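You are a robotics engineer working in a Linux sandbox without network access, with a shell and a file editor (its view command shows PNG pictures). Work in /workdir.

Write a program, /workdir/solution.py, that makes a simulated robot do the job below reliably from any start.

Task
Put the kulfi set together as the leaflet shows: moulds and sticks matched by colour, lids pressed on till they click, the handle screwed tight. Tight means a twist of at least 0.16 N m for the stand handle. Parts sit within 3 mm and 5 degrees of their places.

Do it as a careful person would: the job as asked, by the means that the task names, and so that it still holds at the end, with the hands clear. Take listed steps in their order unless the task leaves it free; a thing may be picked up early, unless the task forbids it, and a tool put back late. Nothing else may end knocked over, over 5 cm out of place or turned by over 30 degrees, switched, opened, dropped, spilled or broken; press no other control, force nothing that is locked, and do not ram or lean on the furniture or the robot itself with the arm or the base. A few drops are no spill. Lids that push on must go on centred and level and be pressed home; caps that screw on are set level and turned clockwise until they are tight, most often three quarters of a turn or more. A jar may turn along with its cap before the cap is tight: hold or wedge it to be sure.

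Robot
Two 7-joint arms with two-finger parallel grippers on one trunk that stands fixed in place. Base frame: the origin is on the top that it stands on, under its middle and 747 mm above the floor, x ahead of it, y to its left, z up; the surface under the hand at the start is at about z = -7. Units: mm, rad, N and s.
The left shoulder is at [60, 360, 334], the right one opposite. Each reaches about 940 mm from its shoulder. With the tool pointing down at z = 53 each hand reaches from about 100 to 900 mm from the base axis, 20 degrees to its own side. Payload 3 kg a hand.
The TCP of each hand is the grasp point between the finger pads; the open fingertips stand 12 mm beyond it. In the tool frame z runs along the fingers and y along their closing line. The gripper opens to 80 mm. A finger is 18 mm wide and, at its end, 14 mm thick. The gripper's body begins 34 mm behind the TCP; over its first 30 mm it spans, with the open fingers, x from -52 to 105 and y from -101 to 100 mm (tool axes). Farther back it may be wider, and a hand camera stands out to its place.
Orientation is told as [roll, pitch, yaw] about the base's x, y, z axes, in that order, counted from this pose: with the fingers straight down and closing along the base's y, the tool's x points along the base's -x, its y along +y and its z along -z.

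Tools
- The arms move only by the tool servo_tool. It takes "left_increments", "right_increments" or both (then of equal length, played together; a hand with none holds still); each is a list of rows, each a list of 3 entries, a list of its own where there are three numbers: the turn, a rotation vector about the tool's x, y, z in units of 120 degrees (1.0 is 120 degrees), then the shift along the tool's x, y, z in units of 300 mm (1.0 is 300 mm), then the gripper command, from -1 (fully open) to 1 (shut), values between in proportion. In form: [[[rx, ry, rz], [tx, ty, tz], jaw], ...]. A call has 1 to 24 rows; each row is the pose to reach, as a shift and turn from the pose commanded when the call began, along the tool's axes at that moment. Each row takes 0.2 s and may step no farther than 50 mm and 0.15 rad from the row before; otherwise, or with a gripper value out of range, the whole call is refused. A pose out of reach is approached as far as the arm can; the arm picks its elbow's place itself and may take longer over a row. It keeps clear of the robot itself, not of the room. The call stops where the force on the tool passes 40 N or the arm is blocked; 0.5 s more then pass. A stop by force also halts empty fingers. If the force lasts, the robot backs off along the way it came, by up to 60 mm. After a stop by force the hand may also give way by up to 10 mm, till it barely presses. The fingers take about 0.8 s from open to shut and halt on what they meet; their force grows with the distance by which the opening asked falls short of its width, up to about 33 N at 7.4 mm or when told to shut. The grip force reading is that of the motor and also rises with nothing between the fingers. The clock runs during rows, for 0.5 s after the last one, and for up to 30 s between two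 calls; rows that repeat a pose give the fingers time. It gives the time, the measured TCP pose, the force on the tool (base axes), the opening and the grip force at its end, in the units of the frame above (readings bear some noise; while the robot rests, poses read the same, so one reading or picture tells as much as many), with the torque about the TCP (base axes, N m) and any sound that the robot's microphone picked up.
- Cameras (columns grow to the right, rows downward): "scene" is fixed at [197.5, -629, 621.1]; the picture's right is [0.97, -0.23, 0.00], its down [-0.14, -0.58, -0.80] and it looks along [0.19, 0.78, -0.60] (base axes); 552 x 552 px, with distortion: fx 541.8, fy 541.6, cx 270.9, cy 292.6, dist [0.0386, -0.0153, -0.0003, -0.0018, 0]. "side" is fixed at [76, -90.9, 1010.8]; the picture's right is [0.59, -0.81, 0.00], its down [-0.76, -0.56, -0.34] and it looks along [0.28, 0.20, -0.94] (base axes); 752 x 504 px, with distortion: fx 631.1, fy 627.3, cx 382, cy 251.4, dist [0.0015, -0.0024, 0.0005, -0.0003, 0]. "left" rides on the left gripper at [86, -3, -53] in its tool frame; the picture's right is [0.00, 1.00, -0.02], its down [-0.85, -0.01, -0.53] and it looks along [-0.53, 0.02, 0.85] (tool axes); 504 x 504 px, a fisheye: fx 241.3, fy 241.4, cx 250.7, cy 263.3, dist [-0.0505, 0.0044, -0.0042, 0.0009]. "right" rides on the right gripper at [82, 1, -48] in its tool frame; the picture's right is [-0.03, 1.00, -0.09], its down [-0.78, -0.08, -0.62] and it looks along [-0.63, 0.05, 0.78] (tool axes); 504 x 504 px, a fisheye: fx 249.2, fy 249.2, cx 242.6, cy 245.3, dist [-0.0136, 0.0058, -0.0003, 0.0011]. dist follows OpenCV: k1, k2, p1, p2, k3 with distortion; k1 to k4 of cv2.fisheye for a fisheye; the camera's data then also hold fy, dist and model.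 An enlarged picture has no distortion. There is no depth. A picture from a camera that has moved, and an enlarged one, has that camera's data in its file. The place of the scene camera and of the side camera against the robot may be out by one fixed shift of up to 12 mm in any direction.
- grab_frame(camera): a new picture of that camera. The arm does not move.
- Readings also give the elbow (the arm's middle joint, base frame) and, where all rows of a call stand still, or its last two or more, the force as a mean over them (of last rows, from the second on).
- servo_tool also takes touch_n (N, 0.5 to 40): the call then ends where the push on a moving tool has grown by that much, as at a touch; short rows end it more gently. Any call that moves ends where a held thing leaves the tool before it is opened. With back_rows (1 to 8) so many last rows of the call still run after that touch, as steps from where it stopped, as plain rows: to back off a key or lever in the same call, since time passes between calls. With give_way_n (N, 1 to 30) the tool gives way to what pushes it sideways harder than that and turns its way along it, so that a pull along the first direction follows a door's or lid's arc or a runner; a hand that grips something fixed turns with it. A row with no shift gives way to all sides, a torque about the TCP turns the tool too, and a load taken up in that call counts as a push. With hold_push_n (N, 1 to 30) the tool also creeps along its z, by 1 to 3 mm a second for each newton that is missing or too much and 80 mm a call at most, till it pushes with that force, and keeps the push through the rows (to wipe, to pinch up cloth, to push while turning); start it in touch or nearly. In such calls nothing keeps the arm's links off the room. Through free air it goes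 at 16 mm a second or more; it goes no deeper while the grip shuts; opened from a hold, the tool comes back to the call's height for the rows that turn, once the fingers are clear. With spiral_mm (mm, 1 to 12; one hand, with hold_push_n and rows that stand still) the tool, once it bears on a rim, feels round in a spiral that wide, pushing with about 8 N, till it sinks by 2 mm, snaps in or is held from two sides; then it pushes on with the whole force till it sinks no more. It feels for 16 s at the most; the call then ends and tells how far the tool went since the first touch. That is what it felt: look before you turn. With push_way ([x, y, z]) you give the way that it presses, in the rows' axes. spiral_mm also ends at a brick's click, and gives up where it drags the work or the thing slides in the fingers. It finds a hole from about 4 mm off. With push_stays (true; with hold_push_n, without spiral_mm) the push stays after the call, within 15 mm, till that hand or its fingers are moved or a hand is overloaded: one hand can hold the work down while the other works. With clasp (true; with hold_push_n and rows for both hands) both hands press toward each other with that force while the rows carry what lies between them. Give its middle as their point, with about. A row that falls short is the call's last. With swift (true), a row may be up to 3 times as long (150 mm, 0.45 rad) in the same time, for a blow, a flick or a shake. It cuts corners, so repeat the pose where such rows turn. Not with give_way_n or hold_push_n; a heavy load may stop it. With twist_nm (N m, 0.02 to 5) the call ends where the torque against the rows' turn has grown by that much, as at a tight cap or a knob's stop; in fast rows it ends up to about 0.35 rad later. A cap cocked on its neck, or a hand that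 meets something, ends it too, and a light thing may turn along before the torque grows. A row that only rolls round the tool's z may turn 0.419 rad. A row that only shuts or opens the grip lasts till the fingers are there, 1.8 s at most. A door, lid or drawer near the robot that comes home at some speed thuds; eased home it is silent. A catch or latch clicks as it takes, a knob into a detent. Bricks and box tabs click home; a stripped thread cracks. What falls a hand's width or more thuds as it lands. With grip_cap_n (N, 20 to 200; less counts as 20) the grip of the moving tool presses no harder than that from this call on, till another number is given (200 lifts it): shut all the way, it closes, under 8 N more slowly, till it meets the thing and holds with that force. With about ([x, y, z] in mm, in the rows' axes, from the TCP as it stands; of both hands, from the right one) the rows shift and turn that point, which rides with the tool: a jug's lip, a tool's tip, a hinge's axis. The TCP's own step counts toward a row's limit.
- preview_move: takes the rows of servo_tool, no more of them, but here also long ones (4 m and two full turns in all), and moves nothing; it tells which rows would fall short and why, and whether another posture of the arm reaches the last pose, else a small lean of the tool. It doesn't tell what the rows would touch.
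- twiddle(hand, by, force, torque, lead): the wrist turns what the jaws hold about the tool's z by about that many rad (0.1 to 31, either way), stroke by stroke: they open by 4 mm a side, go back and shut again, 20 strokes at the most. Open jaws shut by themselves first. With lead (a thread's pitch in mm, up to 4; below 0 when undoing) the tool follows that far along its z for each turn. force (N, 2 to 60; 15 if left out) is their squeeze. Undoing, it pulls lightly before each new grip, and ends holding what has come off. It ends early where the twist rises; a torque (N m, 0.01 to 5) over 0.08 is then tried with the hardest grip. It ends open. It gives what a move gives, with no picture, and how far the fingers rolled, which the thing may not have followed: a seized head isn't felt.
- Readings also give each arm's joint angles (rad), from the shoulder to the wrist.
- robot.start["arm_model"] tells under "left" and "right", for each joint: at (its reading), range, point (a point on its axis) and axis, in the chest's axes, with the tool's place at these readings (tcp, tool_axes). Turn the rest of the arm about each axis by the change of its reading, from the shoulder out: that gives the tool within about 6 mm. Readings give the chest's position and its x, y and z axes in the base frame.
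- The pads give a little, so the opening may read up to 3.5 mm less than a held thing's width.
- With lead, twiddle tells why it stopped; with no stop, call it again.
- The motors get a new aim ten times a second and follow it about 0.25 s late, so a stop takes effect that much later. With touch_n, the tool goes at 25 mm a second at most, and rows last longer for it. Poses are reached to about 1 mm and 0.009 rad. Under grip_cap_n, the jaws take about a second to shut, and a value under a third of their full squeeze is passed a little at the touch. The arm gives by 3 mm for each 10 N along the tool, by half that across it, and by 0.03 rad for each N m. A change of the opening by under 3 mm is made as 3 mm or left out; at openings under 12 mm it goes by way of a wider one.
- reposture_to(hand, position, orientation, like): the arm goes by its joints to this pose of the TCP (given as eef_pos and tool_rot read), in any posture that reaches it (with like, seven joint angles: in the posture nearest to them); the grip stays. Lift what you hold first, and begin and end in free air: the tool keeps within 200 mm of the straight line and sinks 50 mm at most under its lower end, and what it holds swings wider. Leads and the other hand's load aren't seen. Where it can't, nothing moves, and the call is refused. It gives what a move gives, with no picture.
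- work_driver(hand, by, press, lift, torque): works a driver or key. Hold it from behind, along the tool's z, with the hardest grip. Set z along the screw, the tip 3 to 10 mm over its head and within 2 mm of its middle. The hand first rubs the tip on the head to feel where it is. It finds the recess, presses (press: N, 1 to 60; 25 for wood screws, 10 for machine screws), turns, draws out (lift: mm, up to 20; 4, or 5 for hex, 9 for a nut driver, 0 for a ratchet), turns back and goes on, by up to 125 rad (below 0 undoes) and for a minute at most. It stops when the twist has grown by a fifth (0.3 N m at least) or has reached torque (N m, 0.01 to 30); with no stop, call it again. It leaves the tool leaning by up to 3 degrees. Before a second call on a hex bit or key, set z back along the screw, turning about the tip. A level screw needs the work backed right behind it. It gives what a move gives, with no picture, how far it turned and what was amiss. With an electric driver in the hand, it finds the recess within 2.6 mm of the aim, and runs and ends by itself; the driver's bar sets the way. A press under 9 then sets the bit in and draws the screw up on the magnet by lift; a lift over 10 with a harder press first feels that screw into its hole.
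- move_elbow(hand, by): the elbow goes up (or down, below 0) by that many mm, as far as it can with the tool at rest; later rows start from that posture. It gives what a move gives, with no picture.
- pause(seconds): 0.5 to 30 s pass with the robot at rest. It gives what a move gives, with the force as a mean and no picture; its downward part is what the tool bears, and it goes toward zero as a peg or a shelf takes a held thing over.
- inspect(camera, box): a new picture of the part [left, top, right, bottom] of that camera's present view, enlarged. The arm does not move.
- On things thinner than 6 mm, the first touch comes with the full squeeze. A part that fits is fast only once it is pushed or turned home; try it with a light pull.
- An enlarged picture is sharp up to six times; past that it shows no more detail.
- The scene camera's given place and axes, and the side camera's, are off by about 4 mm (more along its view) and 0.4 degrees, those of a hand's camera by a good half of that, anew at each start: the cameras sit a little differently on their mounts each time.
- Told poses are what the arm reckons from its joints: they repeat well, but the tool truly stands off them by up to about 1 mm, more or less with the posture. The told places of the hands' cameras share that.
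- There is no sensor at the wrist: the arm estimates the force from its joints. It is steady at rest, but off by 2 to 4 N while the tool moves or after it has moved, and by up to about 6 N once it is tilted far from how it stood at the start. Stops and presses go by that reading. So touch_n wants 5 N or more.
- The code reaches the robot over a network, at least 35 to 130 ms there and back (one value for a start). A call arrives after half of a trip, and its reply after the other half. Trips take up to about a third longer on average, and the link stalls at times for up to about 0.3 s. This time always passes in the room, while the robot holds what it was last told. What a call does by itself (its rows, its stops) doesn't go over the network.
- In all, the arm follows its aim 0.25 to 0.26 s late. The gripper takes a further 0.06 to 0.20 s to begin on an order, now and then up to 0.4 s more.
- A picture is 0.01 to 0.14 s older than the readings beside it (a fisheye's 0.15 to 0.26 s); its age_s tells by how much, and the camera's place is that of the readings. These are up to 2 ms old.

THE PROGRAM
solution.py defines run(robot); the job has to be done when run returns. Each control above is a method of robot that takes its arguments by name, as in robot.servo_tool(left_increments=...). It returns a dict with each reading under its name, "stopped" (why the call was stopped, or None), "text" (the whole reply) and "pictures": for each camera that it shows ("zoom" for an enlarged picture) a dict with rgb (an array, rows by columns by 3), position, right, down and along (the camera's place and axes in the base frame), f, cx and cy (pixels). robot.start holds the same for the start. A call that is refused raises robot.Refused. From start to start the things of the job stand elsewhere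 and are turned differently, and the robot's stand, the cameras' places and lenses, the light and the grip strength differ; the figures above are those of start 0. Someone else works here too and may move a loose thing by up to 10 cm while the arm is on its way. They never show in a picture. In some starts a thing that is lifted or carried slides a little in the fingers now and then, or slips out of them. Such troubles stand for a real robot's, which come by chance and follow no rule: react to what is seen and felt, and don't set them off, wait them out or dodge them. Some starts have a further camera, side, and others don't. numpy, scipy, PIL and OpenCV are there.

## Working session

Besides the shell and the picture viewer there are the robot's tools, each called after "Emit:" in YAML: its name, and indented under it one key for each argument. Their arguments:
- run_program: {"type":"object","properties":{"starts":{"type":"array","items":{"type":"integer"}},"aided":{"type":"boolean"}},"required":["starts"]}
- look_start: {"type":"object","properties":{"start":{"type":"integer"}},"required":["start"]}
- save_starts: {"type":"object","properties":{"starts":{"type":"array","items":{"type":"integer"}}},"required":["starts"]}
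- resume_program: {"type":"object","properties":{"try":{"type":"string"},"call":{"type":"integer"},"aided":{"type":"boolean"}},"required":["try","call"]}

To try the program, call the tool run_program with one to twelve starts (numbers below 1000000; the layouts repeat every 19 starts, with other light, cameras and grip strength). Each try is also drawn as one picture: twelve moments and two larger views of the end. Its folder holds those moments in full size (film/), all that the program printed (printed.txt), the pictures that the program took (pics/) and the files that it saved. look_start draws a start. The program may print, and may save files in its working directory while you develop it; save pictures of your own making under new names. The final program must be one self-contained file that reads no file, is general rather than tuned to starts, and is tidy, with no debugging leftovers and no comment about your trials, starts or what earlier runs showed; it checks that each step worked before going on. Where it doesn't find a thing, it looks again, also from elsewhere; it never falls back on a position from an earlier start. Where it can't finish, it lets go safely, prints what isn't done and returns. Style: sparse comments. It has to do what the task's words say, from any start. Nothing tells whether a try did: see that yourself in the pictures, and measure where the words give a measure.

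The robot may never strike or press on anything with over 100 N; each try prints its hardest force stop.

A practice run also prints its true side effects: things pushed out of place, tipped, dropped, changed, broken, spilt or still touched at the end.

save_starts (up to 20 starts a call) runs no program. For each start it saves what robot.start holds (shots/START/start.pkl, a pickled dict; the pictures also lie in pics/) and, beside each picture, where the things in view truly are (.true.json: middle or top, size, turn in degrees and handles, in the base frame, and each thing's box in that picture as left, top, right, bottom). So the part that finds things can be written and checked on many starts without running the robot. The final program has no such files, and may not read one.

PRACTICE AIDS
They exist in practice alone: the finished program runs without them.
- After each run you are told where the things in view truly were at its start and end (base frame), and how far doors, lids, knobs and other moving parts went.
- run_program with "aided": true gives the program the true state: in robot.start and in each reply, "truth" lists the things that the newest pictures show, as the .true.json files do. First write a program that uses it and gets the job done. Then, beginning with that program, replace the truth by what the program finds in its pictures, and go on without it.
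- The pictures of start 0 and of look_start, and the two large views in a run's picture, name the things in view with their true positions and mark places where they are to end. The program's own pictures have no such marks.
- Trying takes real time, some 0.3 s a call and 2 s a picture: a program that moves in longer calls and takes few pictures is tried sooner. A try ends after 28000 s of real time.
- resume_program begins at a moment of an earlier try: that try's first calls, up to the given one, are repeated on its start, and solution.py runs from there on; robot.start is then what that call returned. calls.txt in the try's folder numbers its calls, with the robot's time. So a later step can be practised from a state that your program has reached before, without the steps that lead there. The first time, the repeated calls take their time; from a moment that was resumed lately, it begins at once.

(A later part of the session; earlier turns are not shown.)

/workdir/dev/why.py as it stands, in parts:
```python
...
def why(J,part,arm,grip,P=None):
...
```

Emit:
run_program:
  starts: [1,3,6,11,13,16]
  aided: true

```text
start 1: the program ran to its end; ended at 1573 s after 959 calls; force stops 1, the hardest at 40 N; side effects: kulfi stick4 is still touched; picture: runs/015_start1/film.png
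truly, at the start (base frame, mm): kulfi stand middle [282.0, 199.0, 41.0], turned 96.0 degrees; yellow kulfi mould middle [253.0, 457.0, 45.0], turned -45.0 degrees; yellow kulfi stick middle [462.0, -21.0, 62.0], turned -89.0 degrees; green kulfi mould middle [342.0, 555.0, 45.0], turned 39.0 degrees; green kulfi stick middle [461.0, -114.0, 62.0], turned -89.0 degrees; pink kulfi mould middle [375.0, 441.0, 45.0], turned 137.0 degrees; pink kulfi stick middle [459.0, 24.0, 62.0], turned -89.0 degrees; yellow kulfi mould middle [341.0, 364.0, 45.0], turned -132.0 degrees; yellow kulfi stick middle [464.0, -159.0, 62.0], turned -89.0 degrees; green kulfi mould middle [283.0, 379.0, 45.0], turned 62.0 degrees; green kulfi stick middle [466.0, -208.0, 62.0], turned -89.0 degrees; pink kulfi mould middle [284.0, 546.0, 45.0], turned 127.0 degrees; pink kulfi stick middle [462.0, -69.0, 62.0], turned -89.0 degrees; stand handle middle [465.0, 431.0, 50.0], turned -21.0 degrees; mould lid middle [383.0, -102.0, 9.0], turned -92.0 degrees; mould lid middle [268.0, -6.0, 9.0], turned 84.0 degrees
truly, at the end (base frame, mm): kulfi stand middle [282.0, 199.0, 41.0], turned 96.0 degrees; yellow kulfi mould middle [276.0, 266.0, 49.0], turned -53.0 degrees; yellow kulfi stick middle [462.0, -21.0, 62.0], turned -89.0 degrees; green kulfi mould middle [343.0, 171.0, 49.0], turned 24.0 degrees; green kulfi stick middle [461.0, -114.0, 62.0], turned -89.0 degrees; pink kulfi mould middle [227.0, 158.0, 49.0], turned 83.0 degrees; pink kulfi stick middle [459.0, 24.0, 62.0], turned -89.0 degrees; yellow kulfi mould middle [288.0, 132.0, 49.0], turned 100.0 degrees; yellow kulfi stick middle [464.0, -159.0, 62.0], turned -89.0 degrees; green kulfi mould middle [221.0, 226.0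, 49.0], turned 129.0 degrees; green kulfi stick middle [464.0, 284.0, 250.0], turned -106.0 degrees; pink kulfi mould middle [337.0, 238.0, 49.0], turned 82.0 degrees; pink kulfi stick middle [462.0, -69.0, 62.0], turned -89.0 degrees; stand handle middle [282.0, 199.0, 125.0], turned -128.0 degrees; mould lid middle [221.0, 226.0, 94.0], turned 29.0 degrees; mould lid middle [337.0, 238.0, 94.0], turned 92.0 degrees
Looking again: the pink mould is not where it was.
Looking again: the pink mould is not where it was.
Looking again: the stand is not where it was.
Looking again: the right arm did not get there (stopped in row 5 (right hand): the arm was blocked; the commanded pose is now the measured one).
Looking again: the right arm did not get there (stopped in row 5 (right hand): the arm was blocked; the commanded pose is now the measured one).
Looking again: the right arm did not get there (stopped in row 5 (right hand): the arm was blocked; the commanded pose is now the measured one).
While leaving: the right arm did not get there (out of reach).
While leaving: the right arm did not get there (out of reach).
While leaving: the right arm did not get there (out of reach).
While leaving: the right arm did not get there (out of reach).
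Not done: pink stick, yellow stick, green stick, pink stick, yellow stick, green stick.
calls 959 time 1573.3

start 3: the program ran to its end; ended at 1426 s after 961 calls; force stops 0; side effects: none; picture: runs/015_start3/film.png
truly, at the start (base frame, mm): kulfi stand middle [322.0, 139.0, 33.0], turned -73.0 degrees; yellow kulfi mould middle [290.0, 348.0, 36.0], turned -11.0 degrees; yellow kulfi stick middle [444.0, -68.0, 51.0], turned -90.0 degrees; green kulfi mould middle [366.0, 334.0, 36.0], turned 129.0 degrees; green kulfi stick middle [442.0, -151.0, 51.0], turned -90.0 degrees; pink kulfi mould middle [401.0, 451.0, 36.0], turned -125.0 degrees; pink kulfi stick middle [443.0, -28.0, 51.0], turned -90.0 degrees; yellow kulfi mould middle [344.0, 528.0, 36.0], turned -57.0 degrees; yellow kulfi stick middle [443.0, -191.0, 51.0], turned -90.0 degrees; green kulfi mould middle [331.0, 396.0, 36.0], turned 33.0 degrees; green kulfi stick middle [444.0, -234.0, 51.0], turned -90.0 degrees; pink kulfi mould middle [408.0, 524.0, 36.0], turned 121.0 degrees; pink kulfi stick middle [443.0, -108.0, 51.0], turned -90.0 degrees; stand handle middle [477.0, 383.0, 41.0], turned 0.0 degrees; mould lid middle [346.0, -111.0, 4.0], turned -14.0 degrees; mould lid middle [274.0, -25.0, 4.0], turned -118.0 degrees
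truly, at the end (base frame, mm): kulfi stand middle [322.0, 140.0, 33.0], turned -73.0 degrees; yellow kulfi mould middle [305.0, 198.0, 40.0], turned 12.0 degrees; yellow kulfi stick middle [340.0, 82.0, 70.0], turned -94.0 degrees; green kulfi mould middle [381.0, 126.0, 40.0], turned 166.0 degrees; green kulfi stick middle [442.0, -151.0, 51.0], turned -90.0 degrees; pink kulfi mould middle [364.0, 185.0, 40.0], turned -167.0 degrees; pink kulfi stick middle [281.0, 96.0, 70.0], turned 175.0 degrees; yellow kulfi mould middle [340.0, 82.0, 40.0], turned -118.0 degrees; yellow kulfi stick middle [466.0, -500.0, 0.0], turned -55.0 degrees; green kulfi mould middle [263.0, 154.0, 40.0], turned -102.0 degrees; green kulfi stick middle [381.0, 127.0, 70.0], turned -85.0 degrees; pink kulfi mould middle [281.0, 96.0, 40.0], turned -80.0 degrees; pink kulfi stick middle [364.0, 186.0, 70.0], turned -62.0 degrees; stand handle middle [322.0, 140.0, 108.0], turned -107.0 degrees; mould lid middle [305.0, 198.0, 80.0], turned 40.0 degrees; mould lid middle [381.0, 126.0, 80.0], turned -87.0 degrees
Looking again: something is in the way of the yellow stick.
Looking again: the right arm did not get there (stopped in row 3 (right hand): the arm was blocked (hand on something outside); the commanded pose is now the measured one).
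Looking again: the right arm did not get there (stopped in row 3 (right hand): the arm was blocked (hand on something outside); the commanded pose is now the measured one).
Looking again: the yellow stick found no flat place.
Looking again: the right arm did not get there (stopped in row 3 (right hand): the arm was blocked (hand on something outside); the commanded pose is now the measured one).
Looking again: the yellow stick slipped out of the fingers.
Not done: yellow stick, green stick.
calls 961 time 1426.3

start 6: the program ran to its end; ended at 1612 s after 1044 calls; force stops 0; side effects: none; picture: runs/015_start6/film.png
truly, at the start (base frame, mm): kulfi stand middle [358.0, -22.0, 37.0], turned -97.0 degrees; yellow kulfi mould middle [274.0, -391.0, 40.0], turned 89.0 degrees; yellow kulfi stick middle [464.0, 355.0, 58.0], turned -86.0 degrees; green kulfi mould middle [342.0, -410.0, 40.0], turned 87.0 degrees; green kulfi stick middle [470.0, 262.0, 58.0], turned -86.0 degrees; pink kulfi mould middle [297.0, -217.0, 40.0], turned 127.0 degrees; pink kulfi stick middle [460.0, 402.0, 58.0], turned -86.0 degrees; yellow kulfi mould middle [362.0, -193.0, 40.0], turned -107.0 degrees; yellow kulfi stick middle [473.0, 215.0, 58.0], turned -86.0 degrees; green kulfi mould middle [258.0, -327.0, 40.0], turned -10.0 degrees; green kulfi stick middle [477.0, 168.0, 58.0], turned -86.0 degrees; pink kulfi mould middle [330.0, -278.0, 40.0], turned -117.0 degrees; pink kulfi stick middle [467.0, 308.0, 58.0], turned -86.0 degrees; stand handle middle [455.0, -342.0, 45.0], turned -118.0 degrees; mould lid middle [377.0, 276.0, 4.0], turned -3.0 degrees; mould lid middle [249.0, 353.0, 4.0], turned -169.0 degrees
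truly, at the end (base frame, mm): kulfi stand middle [358.0, -23.0, 37.0], turned -97.0 degrees; yellow kulfi mould middle [350.0, -90.0, 44.0], turned 74.0 degrees; yellow kulfi stick middle [351.0, -91.0, 79.0], turned -137.0 degrees; green kulfi mould middle [413.0, -64.0, 44.0], turned 103.0 degrees; green kulfi stick middle [303.0, 18.0, 79.0], turned -120.0 degrees; pink kulfi mould middle [295.0, -50.0, 44.0], turned 173.0 degrees; pink kulfi stick middle [421.0, 4.0, 79.0], turned -52.0 degrees; yellow kulfi mould middle [366.0, 46.0, 44.0], turned -99.0 degrees; yellow kulfi stick middle [366.0, 45.0, 79.0], turned -97.0 degrees; green kulfi mould middle [303.0, 18.0, 44.0], turned 71.0 degrees; green kulfi stick middle [413.0, -64.0, 79.0], turned -8.0 degrees; pink kulfi mould middle [421.0, 5.0, 44.0], turned -110.0 degrees; pink kulfi stick middle [295.0, -50.0, 79.0], turned -78.0 degrees; stand handle middle [358.0, -23.0, 121.0], turned 128.0 degrees; mould lid middle [303.0, 18.0, 90.0], turned -63.0 degrees; mould lid middle [295.0, -50.0, 90.0], turned 46.0 degrees
Looking again: the stand is not where it was.
Looking again: the stand is not where it was.
Looking again: the stand is not where it was.
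The kulfi set is assembled.
calls 1044 time 1611.6

start 11: the program ran to its end; ended at 1684 s after 1037 calls; force stops 0; side effects: none; picture: runs/015_start11/film.png
truly, at the start (base frame, mm): kulfi stand middle [353.0, 92.0, 41.0], turned -71.0 degrees; yellow kulfi mould middle [311.0, 350.0, 44.0], turned 109.0 degrees; yellow kulfi stick middle [436.0, -124.0, 61.0], turned -93.0 degrees; green kulfi mould middle [338.0, 292.0, 44.0], turned -8.0 degrees; green kulfi stick middle [432.0, -216.0, 61.0], turned -93.0 degrees; pink kulfi mould middle [251.0, 297.0, 44.0], turned -101.0 degrees; pink kulfi stick middle [438.0, -79.0, 61.0], turned -93.0 degrees; yellow kulfi mould middle [226.0, 379.0, 44.0], turned -25.0 degrees; yellow kulfi stick middle [430.0, -262.0, 61.0], turned -93.0 degrees; green kulfi mould middle [378.0, 443.0, 44.0], turned -98.0 degrees; green kulfi stick middle [428.0, -308.0, 61.0], turned -93.0 degrees; pink kulfi mould middle [255.0, 487.0, 44.0], turned 119.0 degrees; pink kulfi stick middle [434.0, -170.0, 61.0], turned -93.0 degrees; stand handle middle [458.0, 304.0, 49.0], turned -171.0 degrees; mould lid middle [356.0, -162.0, 9.0], turned -167.0 degrees; mould lid middle [234.0, -90.0, 9.0], turned 134.0 degrees
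truly, at the end (base frame, mm): kulfi stand middle [353.0, 93.0, 41.0], turned -72.0 degrees; yellow kulfi mould middle [373.0, 30.0, 48.0], turned -2.0 degrees; yellow kulfi stick middle [332.0, 156.0, 82.0], turned -52.0 degrees; green kulfi mould middle [288.0, 107.0, 48.0], turned 154.0 degrees; green kulfi stick middle [289.0, 107.0, 82.0], turned 127.0 degrees; pink kulfi mould middle [399.0, 142.0, 48.0], turned 48.0 degrees; pink kulfi stick middle [399.0, 143.0, 82.0], turned -57.0 degrees; yellow kulfi mould middle [332.0, 156.0, 48.0], turned -3.0 degrees; yellow kulfi stick middle [373.0, 30.0, 82.0], turned -68.0 degrees; green kulfi mould middle [418.0, 79.0, 48.0], turned -164.0 degrees; green kulfi stick middle [417.0, 79.0, 82.0], turned -120.0 degrees; pink kulfi mould middle [308.0, 43.0, 48.0], turned -16.0 degrees; pink kulfi stick middle [308.0, 43.0, 82.0], turned 152.0 degrees; stand handle middle [353.0, 93.0, 123.0], turned -48.0 degrees; mould lid middle [332.0, 156.0, 93.0], turned -101.0 degrees; mould lid middle [418.0, 79.0, 93.0], turned 159.0 degrees
Looking again: the green mould is not where it was.
Looking again: the green stick slipped out of the fingers.
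Looking again: the stand is not where it was.
The kulfi set is assembled.
calls 1037 time 1683.5

start 13: the program ran to its end; ended at 1742 s after 987 calls; force stops 0; side effects: kulfi stick5 is still touched; picture: runs/015_start13/film.png
truly, at the start (base frame, mm): kulfi stand middle [313.0, 197.0, 39.0], turned -79.0 degrees; yellow kulfi mould middle [312.0, 465.0, 42.0], turned 65.0 degrees; yellow kulfi stick middle [459.0, -6.0, 60.0], turned -84.0 degrees; green kulfi mould middle [232.0, 471.0, 42.0], turned 11.0 degrees; green kulfi stick middle [468.0, -99.0, 60.0], turned -84.0 degrees; pink kulfi mould middle [214.0, 390.0, 42.0], turned -171.0 degrees; pink kulfi stick middle [454.0, 41.0, 60.0], turned -84.0 degrees; yellow kulfi mould middle [303.0, 389.0, 42.0], turned -49.0 degrees; yellow kulfi stick middle [472.0, -146.0, 60.0], turned -84.0 degrees; green kulfi mould middle [217.0, 572.0, 42.0], turned -19.0 degrees; green kulfi stick middle [477.0, -192.0, 60.0], turned -84.0 degrees; pink kulfi mould middle [284.0, 564.0, 42.0], turned 116.0 degrees; pink kulfi stick middle [463.0, -52.0, 60.0], turned -84.0 degrees; stand handle middle [411.0, 466.0, 48.0], turned 132.0 degrees; mould lid middle [379.0, -76.0, 7.0], turned 51.0 degrees; mould lid middle [252.0, 16.0, 7.0], turned -73.0 degrees
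truly, at the end (base frame, mm): kulfi stand middle [313.0, 197.0, 39.0], turned -79.0 degrees; yellow kulfi mould middle [326.0, 130.0, 47.0], turned -3.0 degrees; yellow kulfi stick middle [326.0, 129.0, 82.0], turned -90.0 degrees; green kulfi mould middle [249.0, 219.0, 47.0], turned 41.0 degrees; green kulfi stick middle [378.0, 176.0, 82.0], turned -105.0 degrees; pink kulfi mould middle [262.0, 152.0, 47.0], turned 99.0 degrees; pink kulfi stick middle [366.0, 242.0, 82.0], turned -35.0 degrees; yellow kulfi mould middle [300.0, 264.0, 47.0], turned -5.0 degrees; yellow kulfi stick middle [472.0, -145.0, 60.0], turned -84.0 degrees; green kulfi mould middle [379.0, 175.0, 47.0], turned -49.0 degrees; green kulfi stick middle [476.0, -192.0, 60.0], turned -84.0 degrees; pink kulfi mould middle [365.0, 241.0, 47.0], turned 124.0 degrees; pink kulfi stick middle [527.0, -470.0, 253.0], turned -105.0 degrees; stand handle middle [313.0, 197.0, 124.0], turned 33.0 degrees; mould lid middle [249.0, 219.0, 92.0], turned 157.0 degrees; mould lid middle [365.0, 241.0, 92.0], turned -66.0 degrees
Looking again: the pink mould is not where it was.
Looking again: the stand is not where it was.
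Looking again: the right arm did not get there (stopped in row 9 (right hand): the arm was blocked; the commanded pose is now the measured one).
Looking again: the right arm did not get there (stopped in row 8 (right hand): the arm was blocked (hand on something outside); the commanded pose is now the measured one).
Looking again: the right arm did not get there (stopped in row 4 (right hand): the arm was blocked; the commanded pose is now the measured one).
Looking again: the right arm did not get there (stopped in row 3 (right hand): the arm was blocked; the commanded pose is now the measured one).
While leaving: the right arm did not get there (stopped in row 1 (right hand): the arm was blocked (hand on something outside); the commanded pose is now the measured one).
While leaving: the right arm did not get there (stopped in row 1 (right hand): the arm was blocked (hand on something outside); the commanded pose is now the measured one).
Not done: yellow stick, green stick, pink stick.
calls 987 time 1742.3

start 16: the program ran to its end; ended at 1642 s after 1035 calls; force stops 1, the hardest at 40 N; side effects: none; picture: runs/015_start16/film.png
truly, at the start (base frame, mm): kulfi stand middle [349.0, 120.0, 39.0], turned -83.0 degrees; yellow kulfi mould middle [314.0, -173.0, 42.0], turned -150.0 degrees; yellow kulfi stick middle [507.0, 499.0, 59.0], turned -93.0 degrees; green kulfi mould middle [260.0, -151.0, 42.0], turned 21.0 degrees; green kulfi stick middle [503.0, 412.0, 59.0], turned -93.0 degrees; pink kulfi mould middle [267.0, -234.0, 42.0], turned -57.0 degrees; pink kulfi stick middle [510.0, 543.0, 59.0], turned -93.0 degrees; yellow kulfi mould middle [332.0, -72.0, 42.0], turned 90.0 degrees; yellow kulfi stick middle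 [502.0, 368.0, 59.0], turned -93.0 degrees; green kulfi mould middle [283.0, -35.0, 42.0], turned -104.0 degrees; green kulfi stick middle [499.0, 325.0, 59.0], turned -93.0 degrees; pink kulfi mould middle [332.0, -270.0, 42.0], turned 84.0 degrees; pink kulfi stick middle [505.0, 455.0, 59.0], turned -93.0 degrees; stand handle middle [408.0, -186.0, 47.0], turned 149.0 degrees; mould lid middle [397.0, 424.0, 9.0], turned 100.0 degrees; mould lid middle [336.0, 535.0, 9.0], turned -84.0 degrees
truly, at the end (base frame, mm): kulfi stand middle [351.0, 118.0, 39.0], turned -85.0 degrees; yellow kulfi mould middle [357.0, 55.0, 46.0], turned 93.0 degrees; yellow kulfi stick middle [357.0, 55.0, 79.0], turned 174.0 degrees; green kulfi mould middle [294.0, 144.0, 46.0], turned 172.0 degrees; green kulfi stick middle [294.0, 144.0, 79.0], turned 84.0 degrees; pink kulfi mould middle [403.0, 155.0, 46.0], turned -114.0 degrees; pink kulfi stick middle [403.0, 155.0, 79.0], turned -105.0 degrees; yellow kulfi mould middle [345.0, 180.0, 46.0], turned -157.0 degrees; yellow kulfi stick middle [345.0, 181.0, 79.0], turned 99.0 degrees; green kulfi mould middle [408.0, 91.0, 46.0], turned -144.0 degrees; green kulfi stick middle [409.0, 90.0, 79.0], turned -176.0 degrees; pink kulfi mould middle [298.0, 82.0, 46.0], turned -73.0 degrees; pink kulfi stick middle [298.0, 82.0, 79.0], turned 113.0 degrees; stand handle middle [351.0, 118.0, 118.0], turned 114.0 degrees; mould lid middle [403.0, 155.0, 89.0], turned 102.0 degrees; mould lid middle [408.0, 91.0, 89.0], turned -164.0 degrees
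Looking again: the white lid is not where it was.
The kulfi set is assembled.
calls 1035 time 1642.1
```

```bash
cd /workdir
for s in 1 3; do echo "== $s"; grep -B6 -A2 TROUBLE runs/015_start$s/log.txt | cut -c1-190 | sed 's/the commanded pose is now the measured one//' | head -64; done
```

```text
== 1
[192 356s]   !! twiddle the twist at the wrist rose to the torque asked for ['fingers rolled: 9.058']
[195 359s]   fit locate_stand stand q0.98 d[0.  0.8 0. ] yaw-0.1 err[0.9 0.6] tt0
[196 359s]   fit locate blue handle q0.74 d[-0.1 -0.3  0.6] tilt0.2/0.2 err[0.8 0.2 1.4] tt0
[196 359s]   BOOK blue handle home [-0.3 -0.3  0.6] tilt0.2  err[0.8 0.2 1.4] tt0
[196 359s] PLAN pink mould [374.8 440.7   0.7] az1.00 left lean12 w46.7 cost0.5/0.2 cpu2
[207 380s]   fit locate pink mould q0.02 d[-0.  -8.2  0.5] tilt0.0/0.0
[207 380s] TROUBLE the pink mould is not where it was
[242 420s]   refined pink mould 6 0.93(0.99)[463. 358.  24.]t80 0.88(0.90)[463. 358.  24.]t79 0.76(0.92)[460. 353.  28.]t73
[242 420s]   refined yellow stick 6 0.64(0.80)[ 462. -159.  104.]t175 0.57(0.61)[ 461. -157.  108.]t170 0.53(0.57)[ 459. -143.   63.]t134
--
[493 862s]   fit locate_held pink mould q0.93 d[0.1 0.  0.4] tilt0.8/85.2 err[0.8 0.6 1.1] tt85
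[493 862s]  STAGE pink mould [202.  498.4  13.6] q [-0.52, 0.17, -0.22, 2.86, 0.12, 0.44, -0.07]
[497 865s]   fit locate_held pink mould q0.92 d[0.1 0.1 0.1] tilt0.5/84.9 err[0.6 0.3 1.3] tt84
[499 868s]   feel 6 touch left over [ 0.7  0.3 13.7] F [ 1.4 -1.7  0.5]
[502 872s] PLAN pink mould [202.3 498.5  19.7] az0.09 left lean-37 w46.7 cost5.6/0.8 cpu0
[509 878s]   fit locate pink mould q0.49 d[ 1.8 -1.6 -0. ] tilt5.5/84.4 err[-0.1 -1.3  6. ] tt85
[509 878s] TROUBLE the pink mould is not where it was
[544 918s]   refined pink mould 6 0.93(1.00)[235. 529.  18.]t84 0.91(0.96)[235. 529.  19.]t84 0.77(0.91)[235. 525.  25.]t93
[544 918s]   refined yellow stick 6 0.65(0.78)[ 464. -161.  104.]t175 0.52(0.57)[ 464. -146.   57.]t126 0.51(0.61)[ 514. -143.   23.]t69
--
[880 1468s]   fit locate green stick q0.98 d[0.3 0.8 0.3] tilt0.8/0.8 err[-0.2 -0.8  1.7] tt1
[884 1473s]   fit locate green stick q0.99 d[ 0.1 -0.  -0.3] tilt0.1/0.7 err[-0.1 -0.8  1.4] tt1
[886 1477s]   feel 8 free left over [ 0.3 -0.1  0.1] F [1.6 0.9 0.4]
[887 1478s]   width 13.9 q [-0.31, 0.15, 0.63, 2.61, -0.19, 0.42, 0.35]
[894 1489s]   fit locate_held green stick q0.85 d[-0.1  0.  -0.2] tilt0.2/0.3 err[ 0.  -0.5  1.1] tt1
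[894 1489s]   fit locate_stand stand q0.47 d[ 1.  -1.6  0. ] yaw-0.1 err[ 0.5 -1.7] tt0
[894 1489s] TROUBLE the stand is not where it was
[911 1508s]   !! servo_tool stopped in row 5 (right hand): the arm was blocked;  []
[912 1509s] TROUBLE the right arm did not get there (stopped in row 5 (right hand): the arm was blocked; )
[929 1530s]   !! servo_tool stopped in row 5 (right hand): the arm was blocked;  []
[930 1531s]   !! servo_tool stopped in row 2 (right hand): the arm was blocked;  []
[930 1531s] TROUBLE the right arm did not get there (stopped in row 5 (right hand): the arm was blocked; )
[947 1552s]   !! servo_tool stopped in row 5 (right hand): the arm was blocked;  []
[948 1553s] TROUBLE the right arm did not get there (stopped in row 5 (right hand): the arm was blocked; )
[951 1563s]   !! servo_tool None ['right hand out of reach, approached as far as the arm can: row 13 (row 13: the arm is stretched; short by 18.0 mm and 0.017 rad)', [-0.119, -0.19, -0.564, 
[952 1564s] TROUBLE the right arm did not get there (out of reach)
[954 1567s]   !! servo_tool None ['right hand out of reach, approached as far as the arm can: row 6 (row 6: the arm is stretched; short by 21.0 mm and 0.017 rad)', [-0.119, -0.19, -0.564, 2.
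[955 1568s] TROUBLE the right arm did not get there (out of reach)
[956 1570s]   !! servo_tool None ['right hand out of reach, approached as far as the arm can: row 3 (row 3: the arm is stretched; short by 13.0 mm and 0.0 rad)', [-0.119, -0.19, -0.564, 2.34
[957 1571s] TROUBLE the right arm did not get there (out of reach)
[958 1572s]   !! servo_tool None ['right hand out of reach, approached as far as the arm can: row 3 (row 3: the arm is stretched; short by 13.0 mm and 0.0 rad)', [-0.119, -0.19, -0.564, 2.34
[959 1573s] TROUBLE the right arm did not get there (out of reach)
== 3
[765 1182s]   fit locate_held yellow stick q0.28 d[-1.2 -3.2  7.7] tilt7.0/41.2
[765 1182s]   fit locate_held yellow stick q0.29 d[0.6 3.7 1.9] tilt2.2/43.5
[766 1182s]   fit locate_held yellow stick q0.47 d[-0.2 -0.3 -2.5] tilt0.2/4.3 err[-2.2 -5.2 34.2] tt5
[766 1182s]   fit locate_stand stand q0.84 d[-0.1 -0.1  0. ] yaw-0.0 err[0.  0.4] tt0
[766 1182s]  SEAT yellow stick 1 q [0.68, 0.25, 0.5, 2.0, -0.14, 0.85, -0.06]
[768 1187s]   feel 8 touch left over [ 0.7  0.2 10.6] F [ 0.8 -0.5  1.8]
[768 1187s] TROUBLE something is in the way of the yellow stick
[802 1225s] SURVEY 6 views 1 of 1 cpu1 stand [320.8 140.   -7.6] | gs440,-152
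[806 1233s]   !! servo_tool stopped in row 3 (right hand): the arm was blocked (hand on something outside);  []
[807 1235s] TROUBLE the right arm did not get there (stopped in row 3 (right hand): the arm was blocked (hand on something outside); )
[841 1274s] SURVEY 6 views 1 of 1 cpu1 stand [321.  139.9  -7.6] | gs440,-152
[845 1283s]   !! servo_tool stopped in row 3 (right hand): the arm was blocked (hand on something outside);  []
[846 1284s] TROUBLE the right arm did not get there (stopped in row 3 (right hand): the arm was blocked (hand on something outside); )
[880 1323s] SURVEY 6 views 1 of 1 cpu1 stand [320.9 139.8  -7.6] | gs440,-152
[890 1342s]   fit locate_held yellow stick q0.38 d[1.2 0.4 2.2] tilt0.8/0.6 err[-5.3 -0.3 33.2] tt8
--
[899 1349s]   fit locate_held yellow stick q0.48 d[7.4 2.  4. ] tilt7.5/4.1 err[-5.3 -0.6 35.8] tt8
[899 1349s]   fit locate_held yellow stick q0.25 d[1.2 0.5 1.9] tilt0.3/22.8 err[-18.2  -3.9  35.5] tt8
[899 1349s]   fit locate_held yellow stick q0.23 d[2.6 1.  4. ] tilt1.6/32.9
[899 1349s]   fit locate_held yellow stick q0.23 d[ 2.7  0.9 -2. ] tilt4.4/41.6
[900 1349s]   fit locate_held yellow stick q0.46 d[0.2 0.2 0.2] tilt0.2/0.6 err[-3.7 -0.2 36.5] tt8
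[902 1352s]   feel 6 touch left over [-0.5 -0.2 38.2] F [1.  1.5 0.3]
[902 1352s] TROUBLE the yellow stick found no flat place
[935 1388s] SURVEY 6 views 1 of 1 cpu1 stand [320.9 139.8  -7.6] | gs440,-151
[939 1399s]   !! servo_tool stopped in row 3 (right hand): the arm was blocked (hand on something outside);  []
[940 1400s] TROUBLE the right arm did not get there (stopped in row 3 (right hand): the arm was blocked (hand on something outside); )
[958 1424s]   !! servo_tool stopped in row 14 (right hand): the held thing left the tool;  ['heard: thud']
[958 1424s] TROUBLE the yellow stick slipped out of the fingers
```

View /workdir/runs/015_start1/film.png

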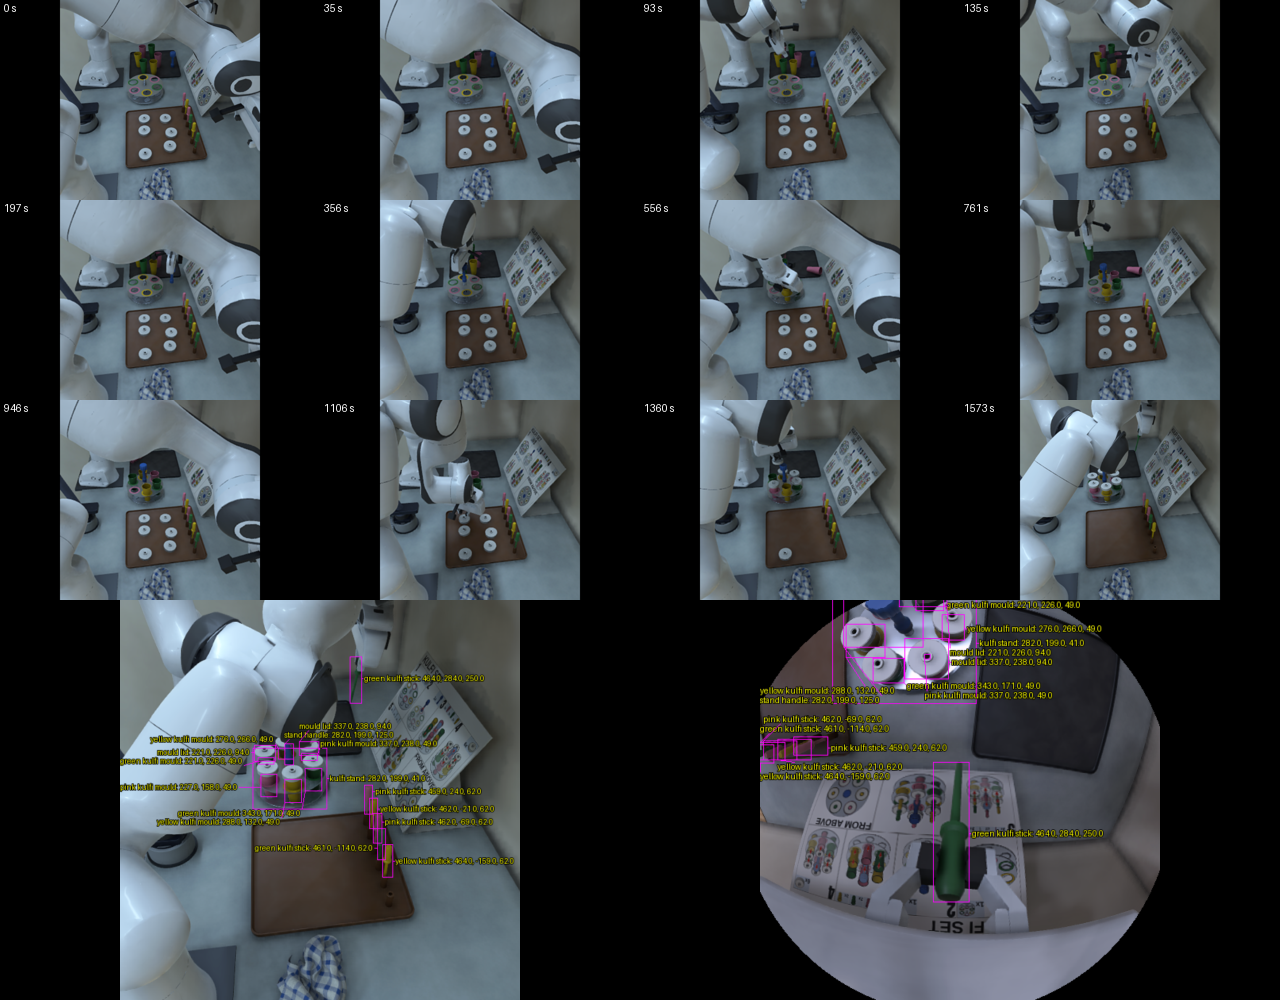

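```bash
cd /workdir && sed -n 905,915p runs/015_start1/calls.txt | cut -c1-200; grep "reposture" runs/015_*/log.txt | cut -c1-260; grep "^\[95[1]" runs/015_start1/log.txt | cut -c150-400; for s in 1 13; do grep -E "SEAT|width|PLAN" runs/015_start$s/log.txt | tail -16 | cut -c1-120; done; grep -B1 TROUBLE runs/015_start13/log.txt | cut -c1-160
```

```text
905 1500.5 s servo_tool
906 1502.8 s servo_tool
907 1503.6 s servo_tool
908 1504.7 s pause
909 1504.8 s grab_frame
910 1506.5 s servo_tool
911 1508.0 s servo_tool
912 1508.7 s servo_tool
913 1509.5 s servo_tool
914 1514.3 s servo_tool
915 1515.0 s servo_tool
runs/015_start1/log.txt:[618 1051s]   !! reposture_to None [[0.257, -0.367, 0.007, 2.463, -0.002, 1.049, 0.262], [-0.223, -0.162, -0.009, 2.344, 0.002, 0.962, -0.23], [470.1, 249.6, 330.0], [527.5, -469.8, 299.4]]
runs/015_start13/log.txt:[307 591s]   !! reposture_to None [[0.253, -0.372, 0.009, 2.47, 0.002, 1.038, 0.262], [-0.141, -0.164, -0.087, 2.346, -0.023, 0.958, -0.213], [469.8, 250.2, 330.0], [527.5, -470.2, 300.0]]
and 0.017 rad)', [-0.119, -0.19, -0.564, 2.34, -0.117, 0.965, -0.604], [0.902, 1.084, 0.449, 0.515, -0.293, 1.616, 1.147], [428.9, 668.2, 299.1], [438.7, 322.0, 290.1]]
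[696 1179s]   width 14.6 q [0.86, 0.47, 0.21, 2.41, -0.35, 0.28, 0.2]
[703 1189s]  SEAT white lid 5 q [0.52, -0.45, 0.08, 2.87, 0.05, 0.72, -0.49]
[716 1206s] PLAN white lid [ 368.7 -176.6    0.7] az1.00 right lean0 w15.8 cost0.7/0.2 cpu1
[735 1238s]   width 14.4 q [0.23, 0.32, 0.17, 2.76, -0.62, 0.09, 0.88]
[743 1251s]  SEAT white lid 1 q [0.52, 0.64, 0.85, 1.72, -0.55, 1.04, -0.66]
[756 1269s] PLAN white lid [366.7 -17.4   0.7] az1.00 right lean0 w15.8 cost0.9/0.2 cpu0
[772 1294s]   width 14.2 q [0.44, 0.46, 0.31, 2.46, -0.53, 0.28, 1.11]
[780 1308s]  SEAT white lid 3 q [0.33, 0.24, 0.94, 2.2, -0.26, 0.82, -1.7]
[793 1325s] PLAN white lid [ 382.6 -105.3    0.7] az1.00 right lean0 w15.8 cost1.1/0.4 cpu0
[808 1351s]   width 14.6 q [0.22, 0.4, 0.32, 2.6, -0.63, 0.21, 1.14]
[816 1363s]  SEAT white lid 2 q [0.41, 0.52, 0.98, 1.95, -0.52, 0.95, -0.45]
[829 1380s] PLAN white lid [ 262.7 -201.6    0.7] az1.00 left lean0 w15.8 cost1.1/0.0 cpu0
[849 1420s]   width 14.4 q [0.93, 0.68, 0.27, 2.0, -0.36, 0.5, 0.15]
[856 1431s]  SEAT white lid 4 q [0.64, -0.51, 0.16, 2.91, 0.12, 0.75, -0.09]
[869 1448s] PLAN green stick [ 465.5 -208.6    0.7] az1.00 right lean0 w14.3 cost0.6/0.4 cpu2
[887 1478s]   width 13.9 q [-0.31, 0.15, 0.63, 2.61, -0.19, 0.42, 0.35]
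[729 1316s]   width 14.2 q [0.36, 0.33, 0.09, 2.73, -0.32, 0.08, 0.5]
[737 1328s]  SEAT white lid 1 q [0.67, 0.57, 0.63, 1.68, -0.38, 1.01, -0.79]
[750 1347s] PLAN white lid [354.9   4.7  -1.5] az1.00 right lean0 w15.9 cost0.9/0.2 cpu0
[766 1375s]   width 14.5 q [0.7, 0.45, 0.14, 2.45, -0.26, 0.24, 1.6]
[775 1392s]  SEAT white lid 3 q [0.61, 0.19, 0.6, 2.18, -0.15, 0.81, -1.98]
[788 1411s] PLAN yellow stick [457.5  -4.8  -1.5] az1.00 left lean0 w14.4 cost0.8/0.7 cpu2
[807 1451s]   width 13.9 q [0.47, 0.35, 0.26, 2.28, -0.19, 0.5, 0.23]
[814 1460s]  SEAT yellow stick 4 q [0.5, -0.59, 0.21, 2.71, 0.13, 1.01, -0.19]
[827 1482s] PLAN pink stick [452.8  40.7  -1.5] az1.00 right lean0 w14.4 cost0.1/0.1 cpu2
[846 1515s]   width 13.9 q [0.46, 0.42, 0.33, 2.18, -0.28, 0.58, 0.74]
[853 1524s]  SEAT pink stick 0 q [0.63, 0.48, 0.58, 1.58, -0.28, 1.17, 0.09]
[866 1546s] PLAN green stick [468.  -99.3  -1.5] az1.00 left lean0 w14.4 cost0.9/0.9 cpu1
[885 1586s]   width 13.9 q [0.61, 0.52, 0.24, 1.99, -0.21, 0.64, 0.46]
[892 1596s]  SEAT green stick 5 q [0.48, -0.52, 0.05, 2.67, 0.03, 0.99, -0.41]
[905 1616s] PLAN pink stick [461.8 -52.   -1.5] az1.00 right lean0 w14.4 cost0.4/0.1 cpu1
[922 1644s]   width 13.9 q [0.29, 0.3, 0.34, 2.38, -0.24, 0.48, 0.56]
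[212 434s]   fit locate pink mould q0.09 d[ 9.5 -5.5 -0.3] tilt0.0/0.0
[212 434s] TROUBLE the pink mould is not where it was
--
[930 1660s]   fit locate_stand stand q0.48 d[1.5 2.1 0. ] yaw-0.2 err[1.  1.5] tt0
[930 1660s] TROUBLE the stand is not where it was
--
[970 1721s]   !! servo_tool stopped in row 9 (right hand): the arm was blocked; the commanded pose is now the measured one []
[971 1722s] TROUBLE the right arm did not get there (stopped in row 9 (right hand): the arm was blocked; the commanded pose is now the measured one)
--
[974 1726s]   !! servo_tool stopped in row 2 (right hand): the arm was blocked; the commanded pose is now the measured one []
[974 1726s] TROUBLE the right arm did not get there (stopped in row 8 (right hand): the arm was blocked (hand on something outside); the commanded pose is now t
[976 1728s]   !! servo_tool stopped in row 4 (right hand): the arm was blocked; the commanded pose is now the measured one []
[977 1729s] TROUBLE the right arm did not get there (stopped in row 4 (right hand): the arm was blocked; the commanded pose is now the measured one)
[979 1731s]   !! servo_tool stopped in row 3 (right hand): the arm was blocked; the commanded pose is now the measured one []
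[980 1732s] TROUBLE the right arm did not get there (stopped in row 3 (right hand): the arm was blocked; the commanded pose is now the measured one)
--
[982 1735s]   !! servo_tool stopped in row 1 (right hand): the arm was blocked; the commanded pose is now the measured one []
[982 1735s] TROUBLE the right arm did not get there (stopped in row 1 (right hand): the arm was blocked (hand on something outside); the commanded pose is now t
[983 1737s]   !! servo_tool stopped in row 1 (right hand): the arm was blocked (hand on something outside); the commanded pose is now the measured one []
[984 1738s] TROUBLE the right arm did not get there (stopped in row 1 (right hand): the arm was blocked (hand on something outside); the commanded pose is now t
```

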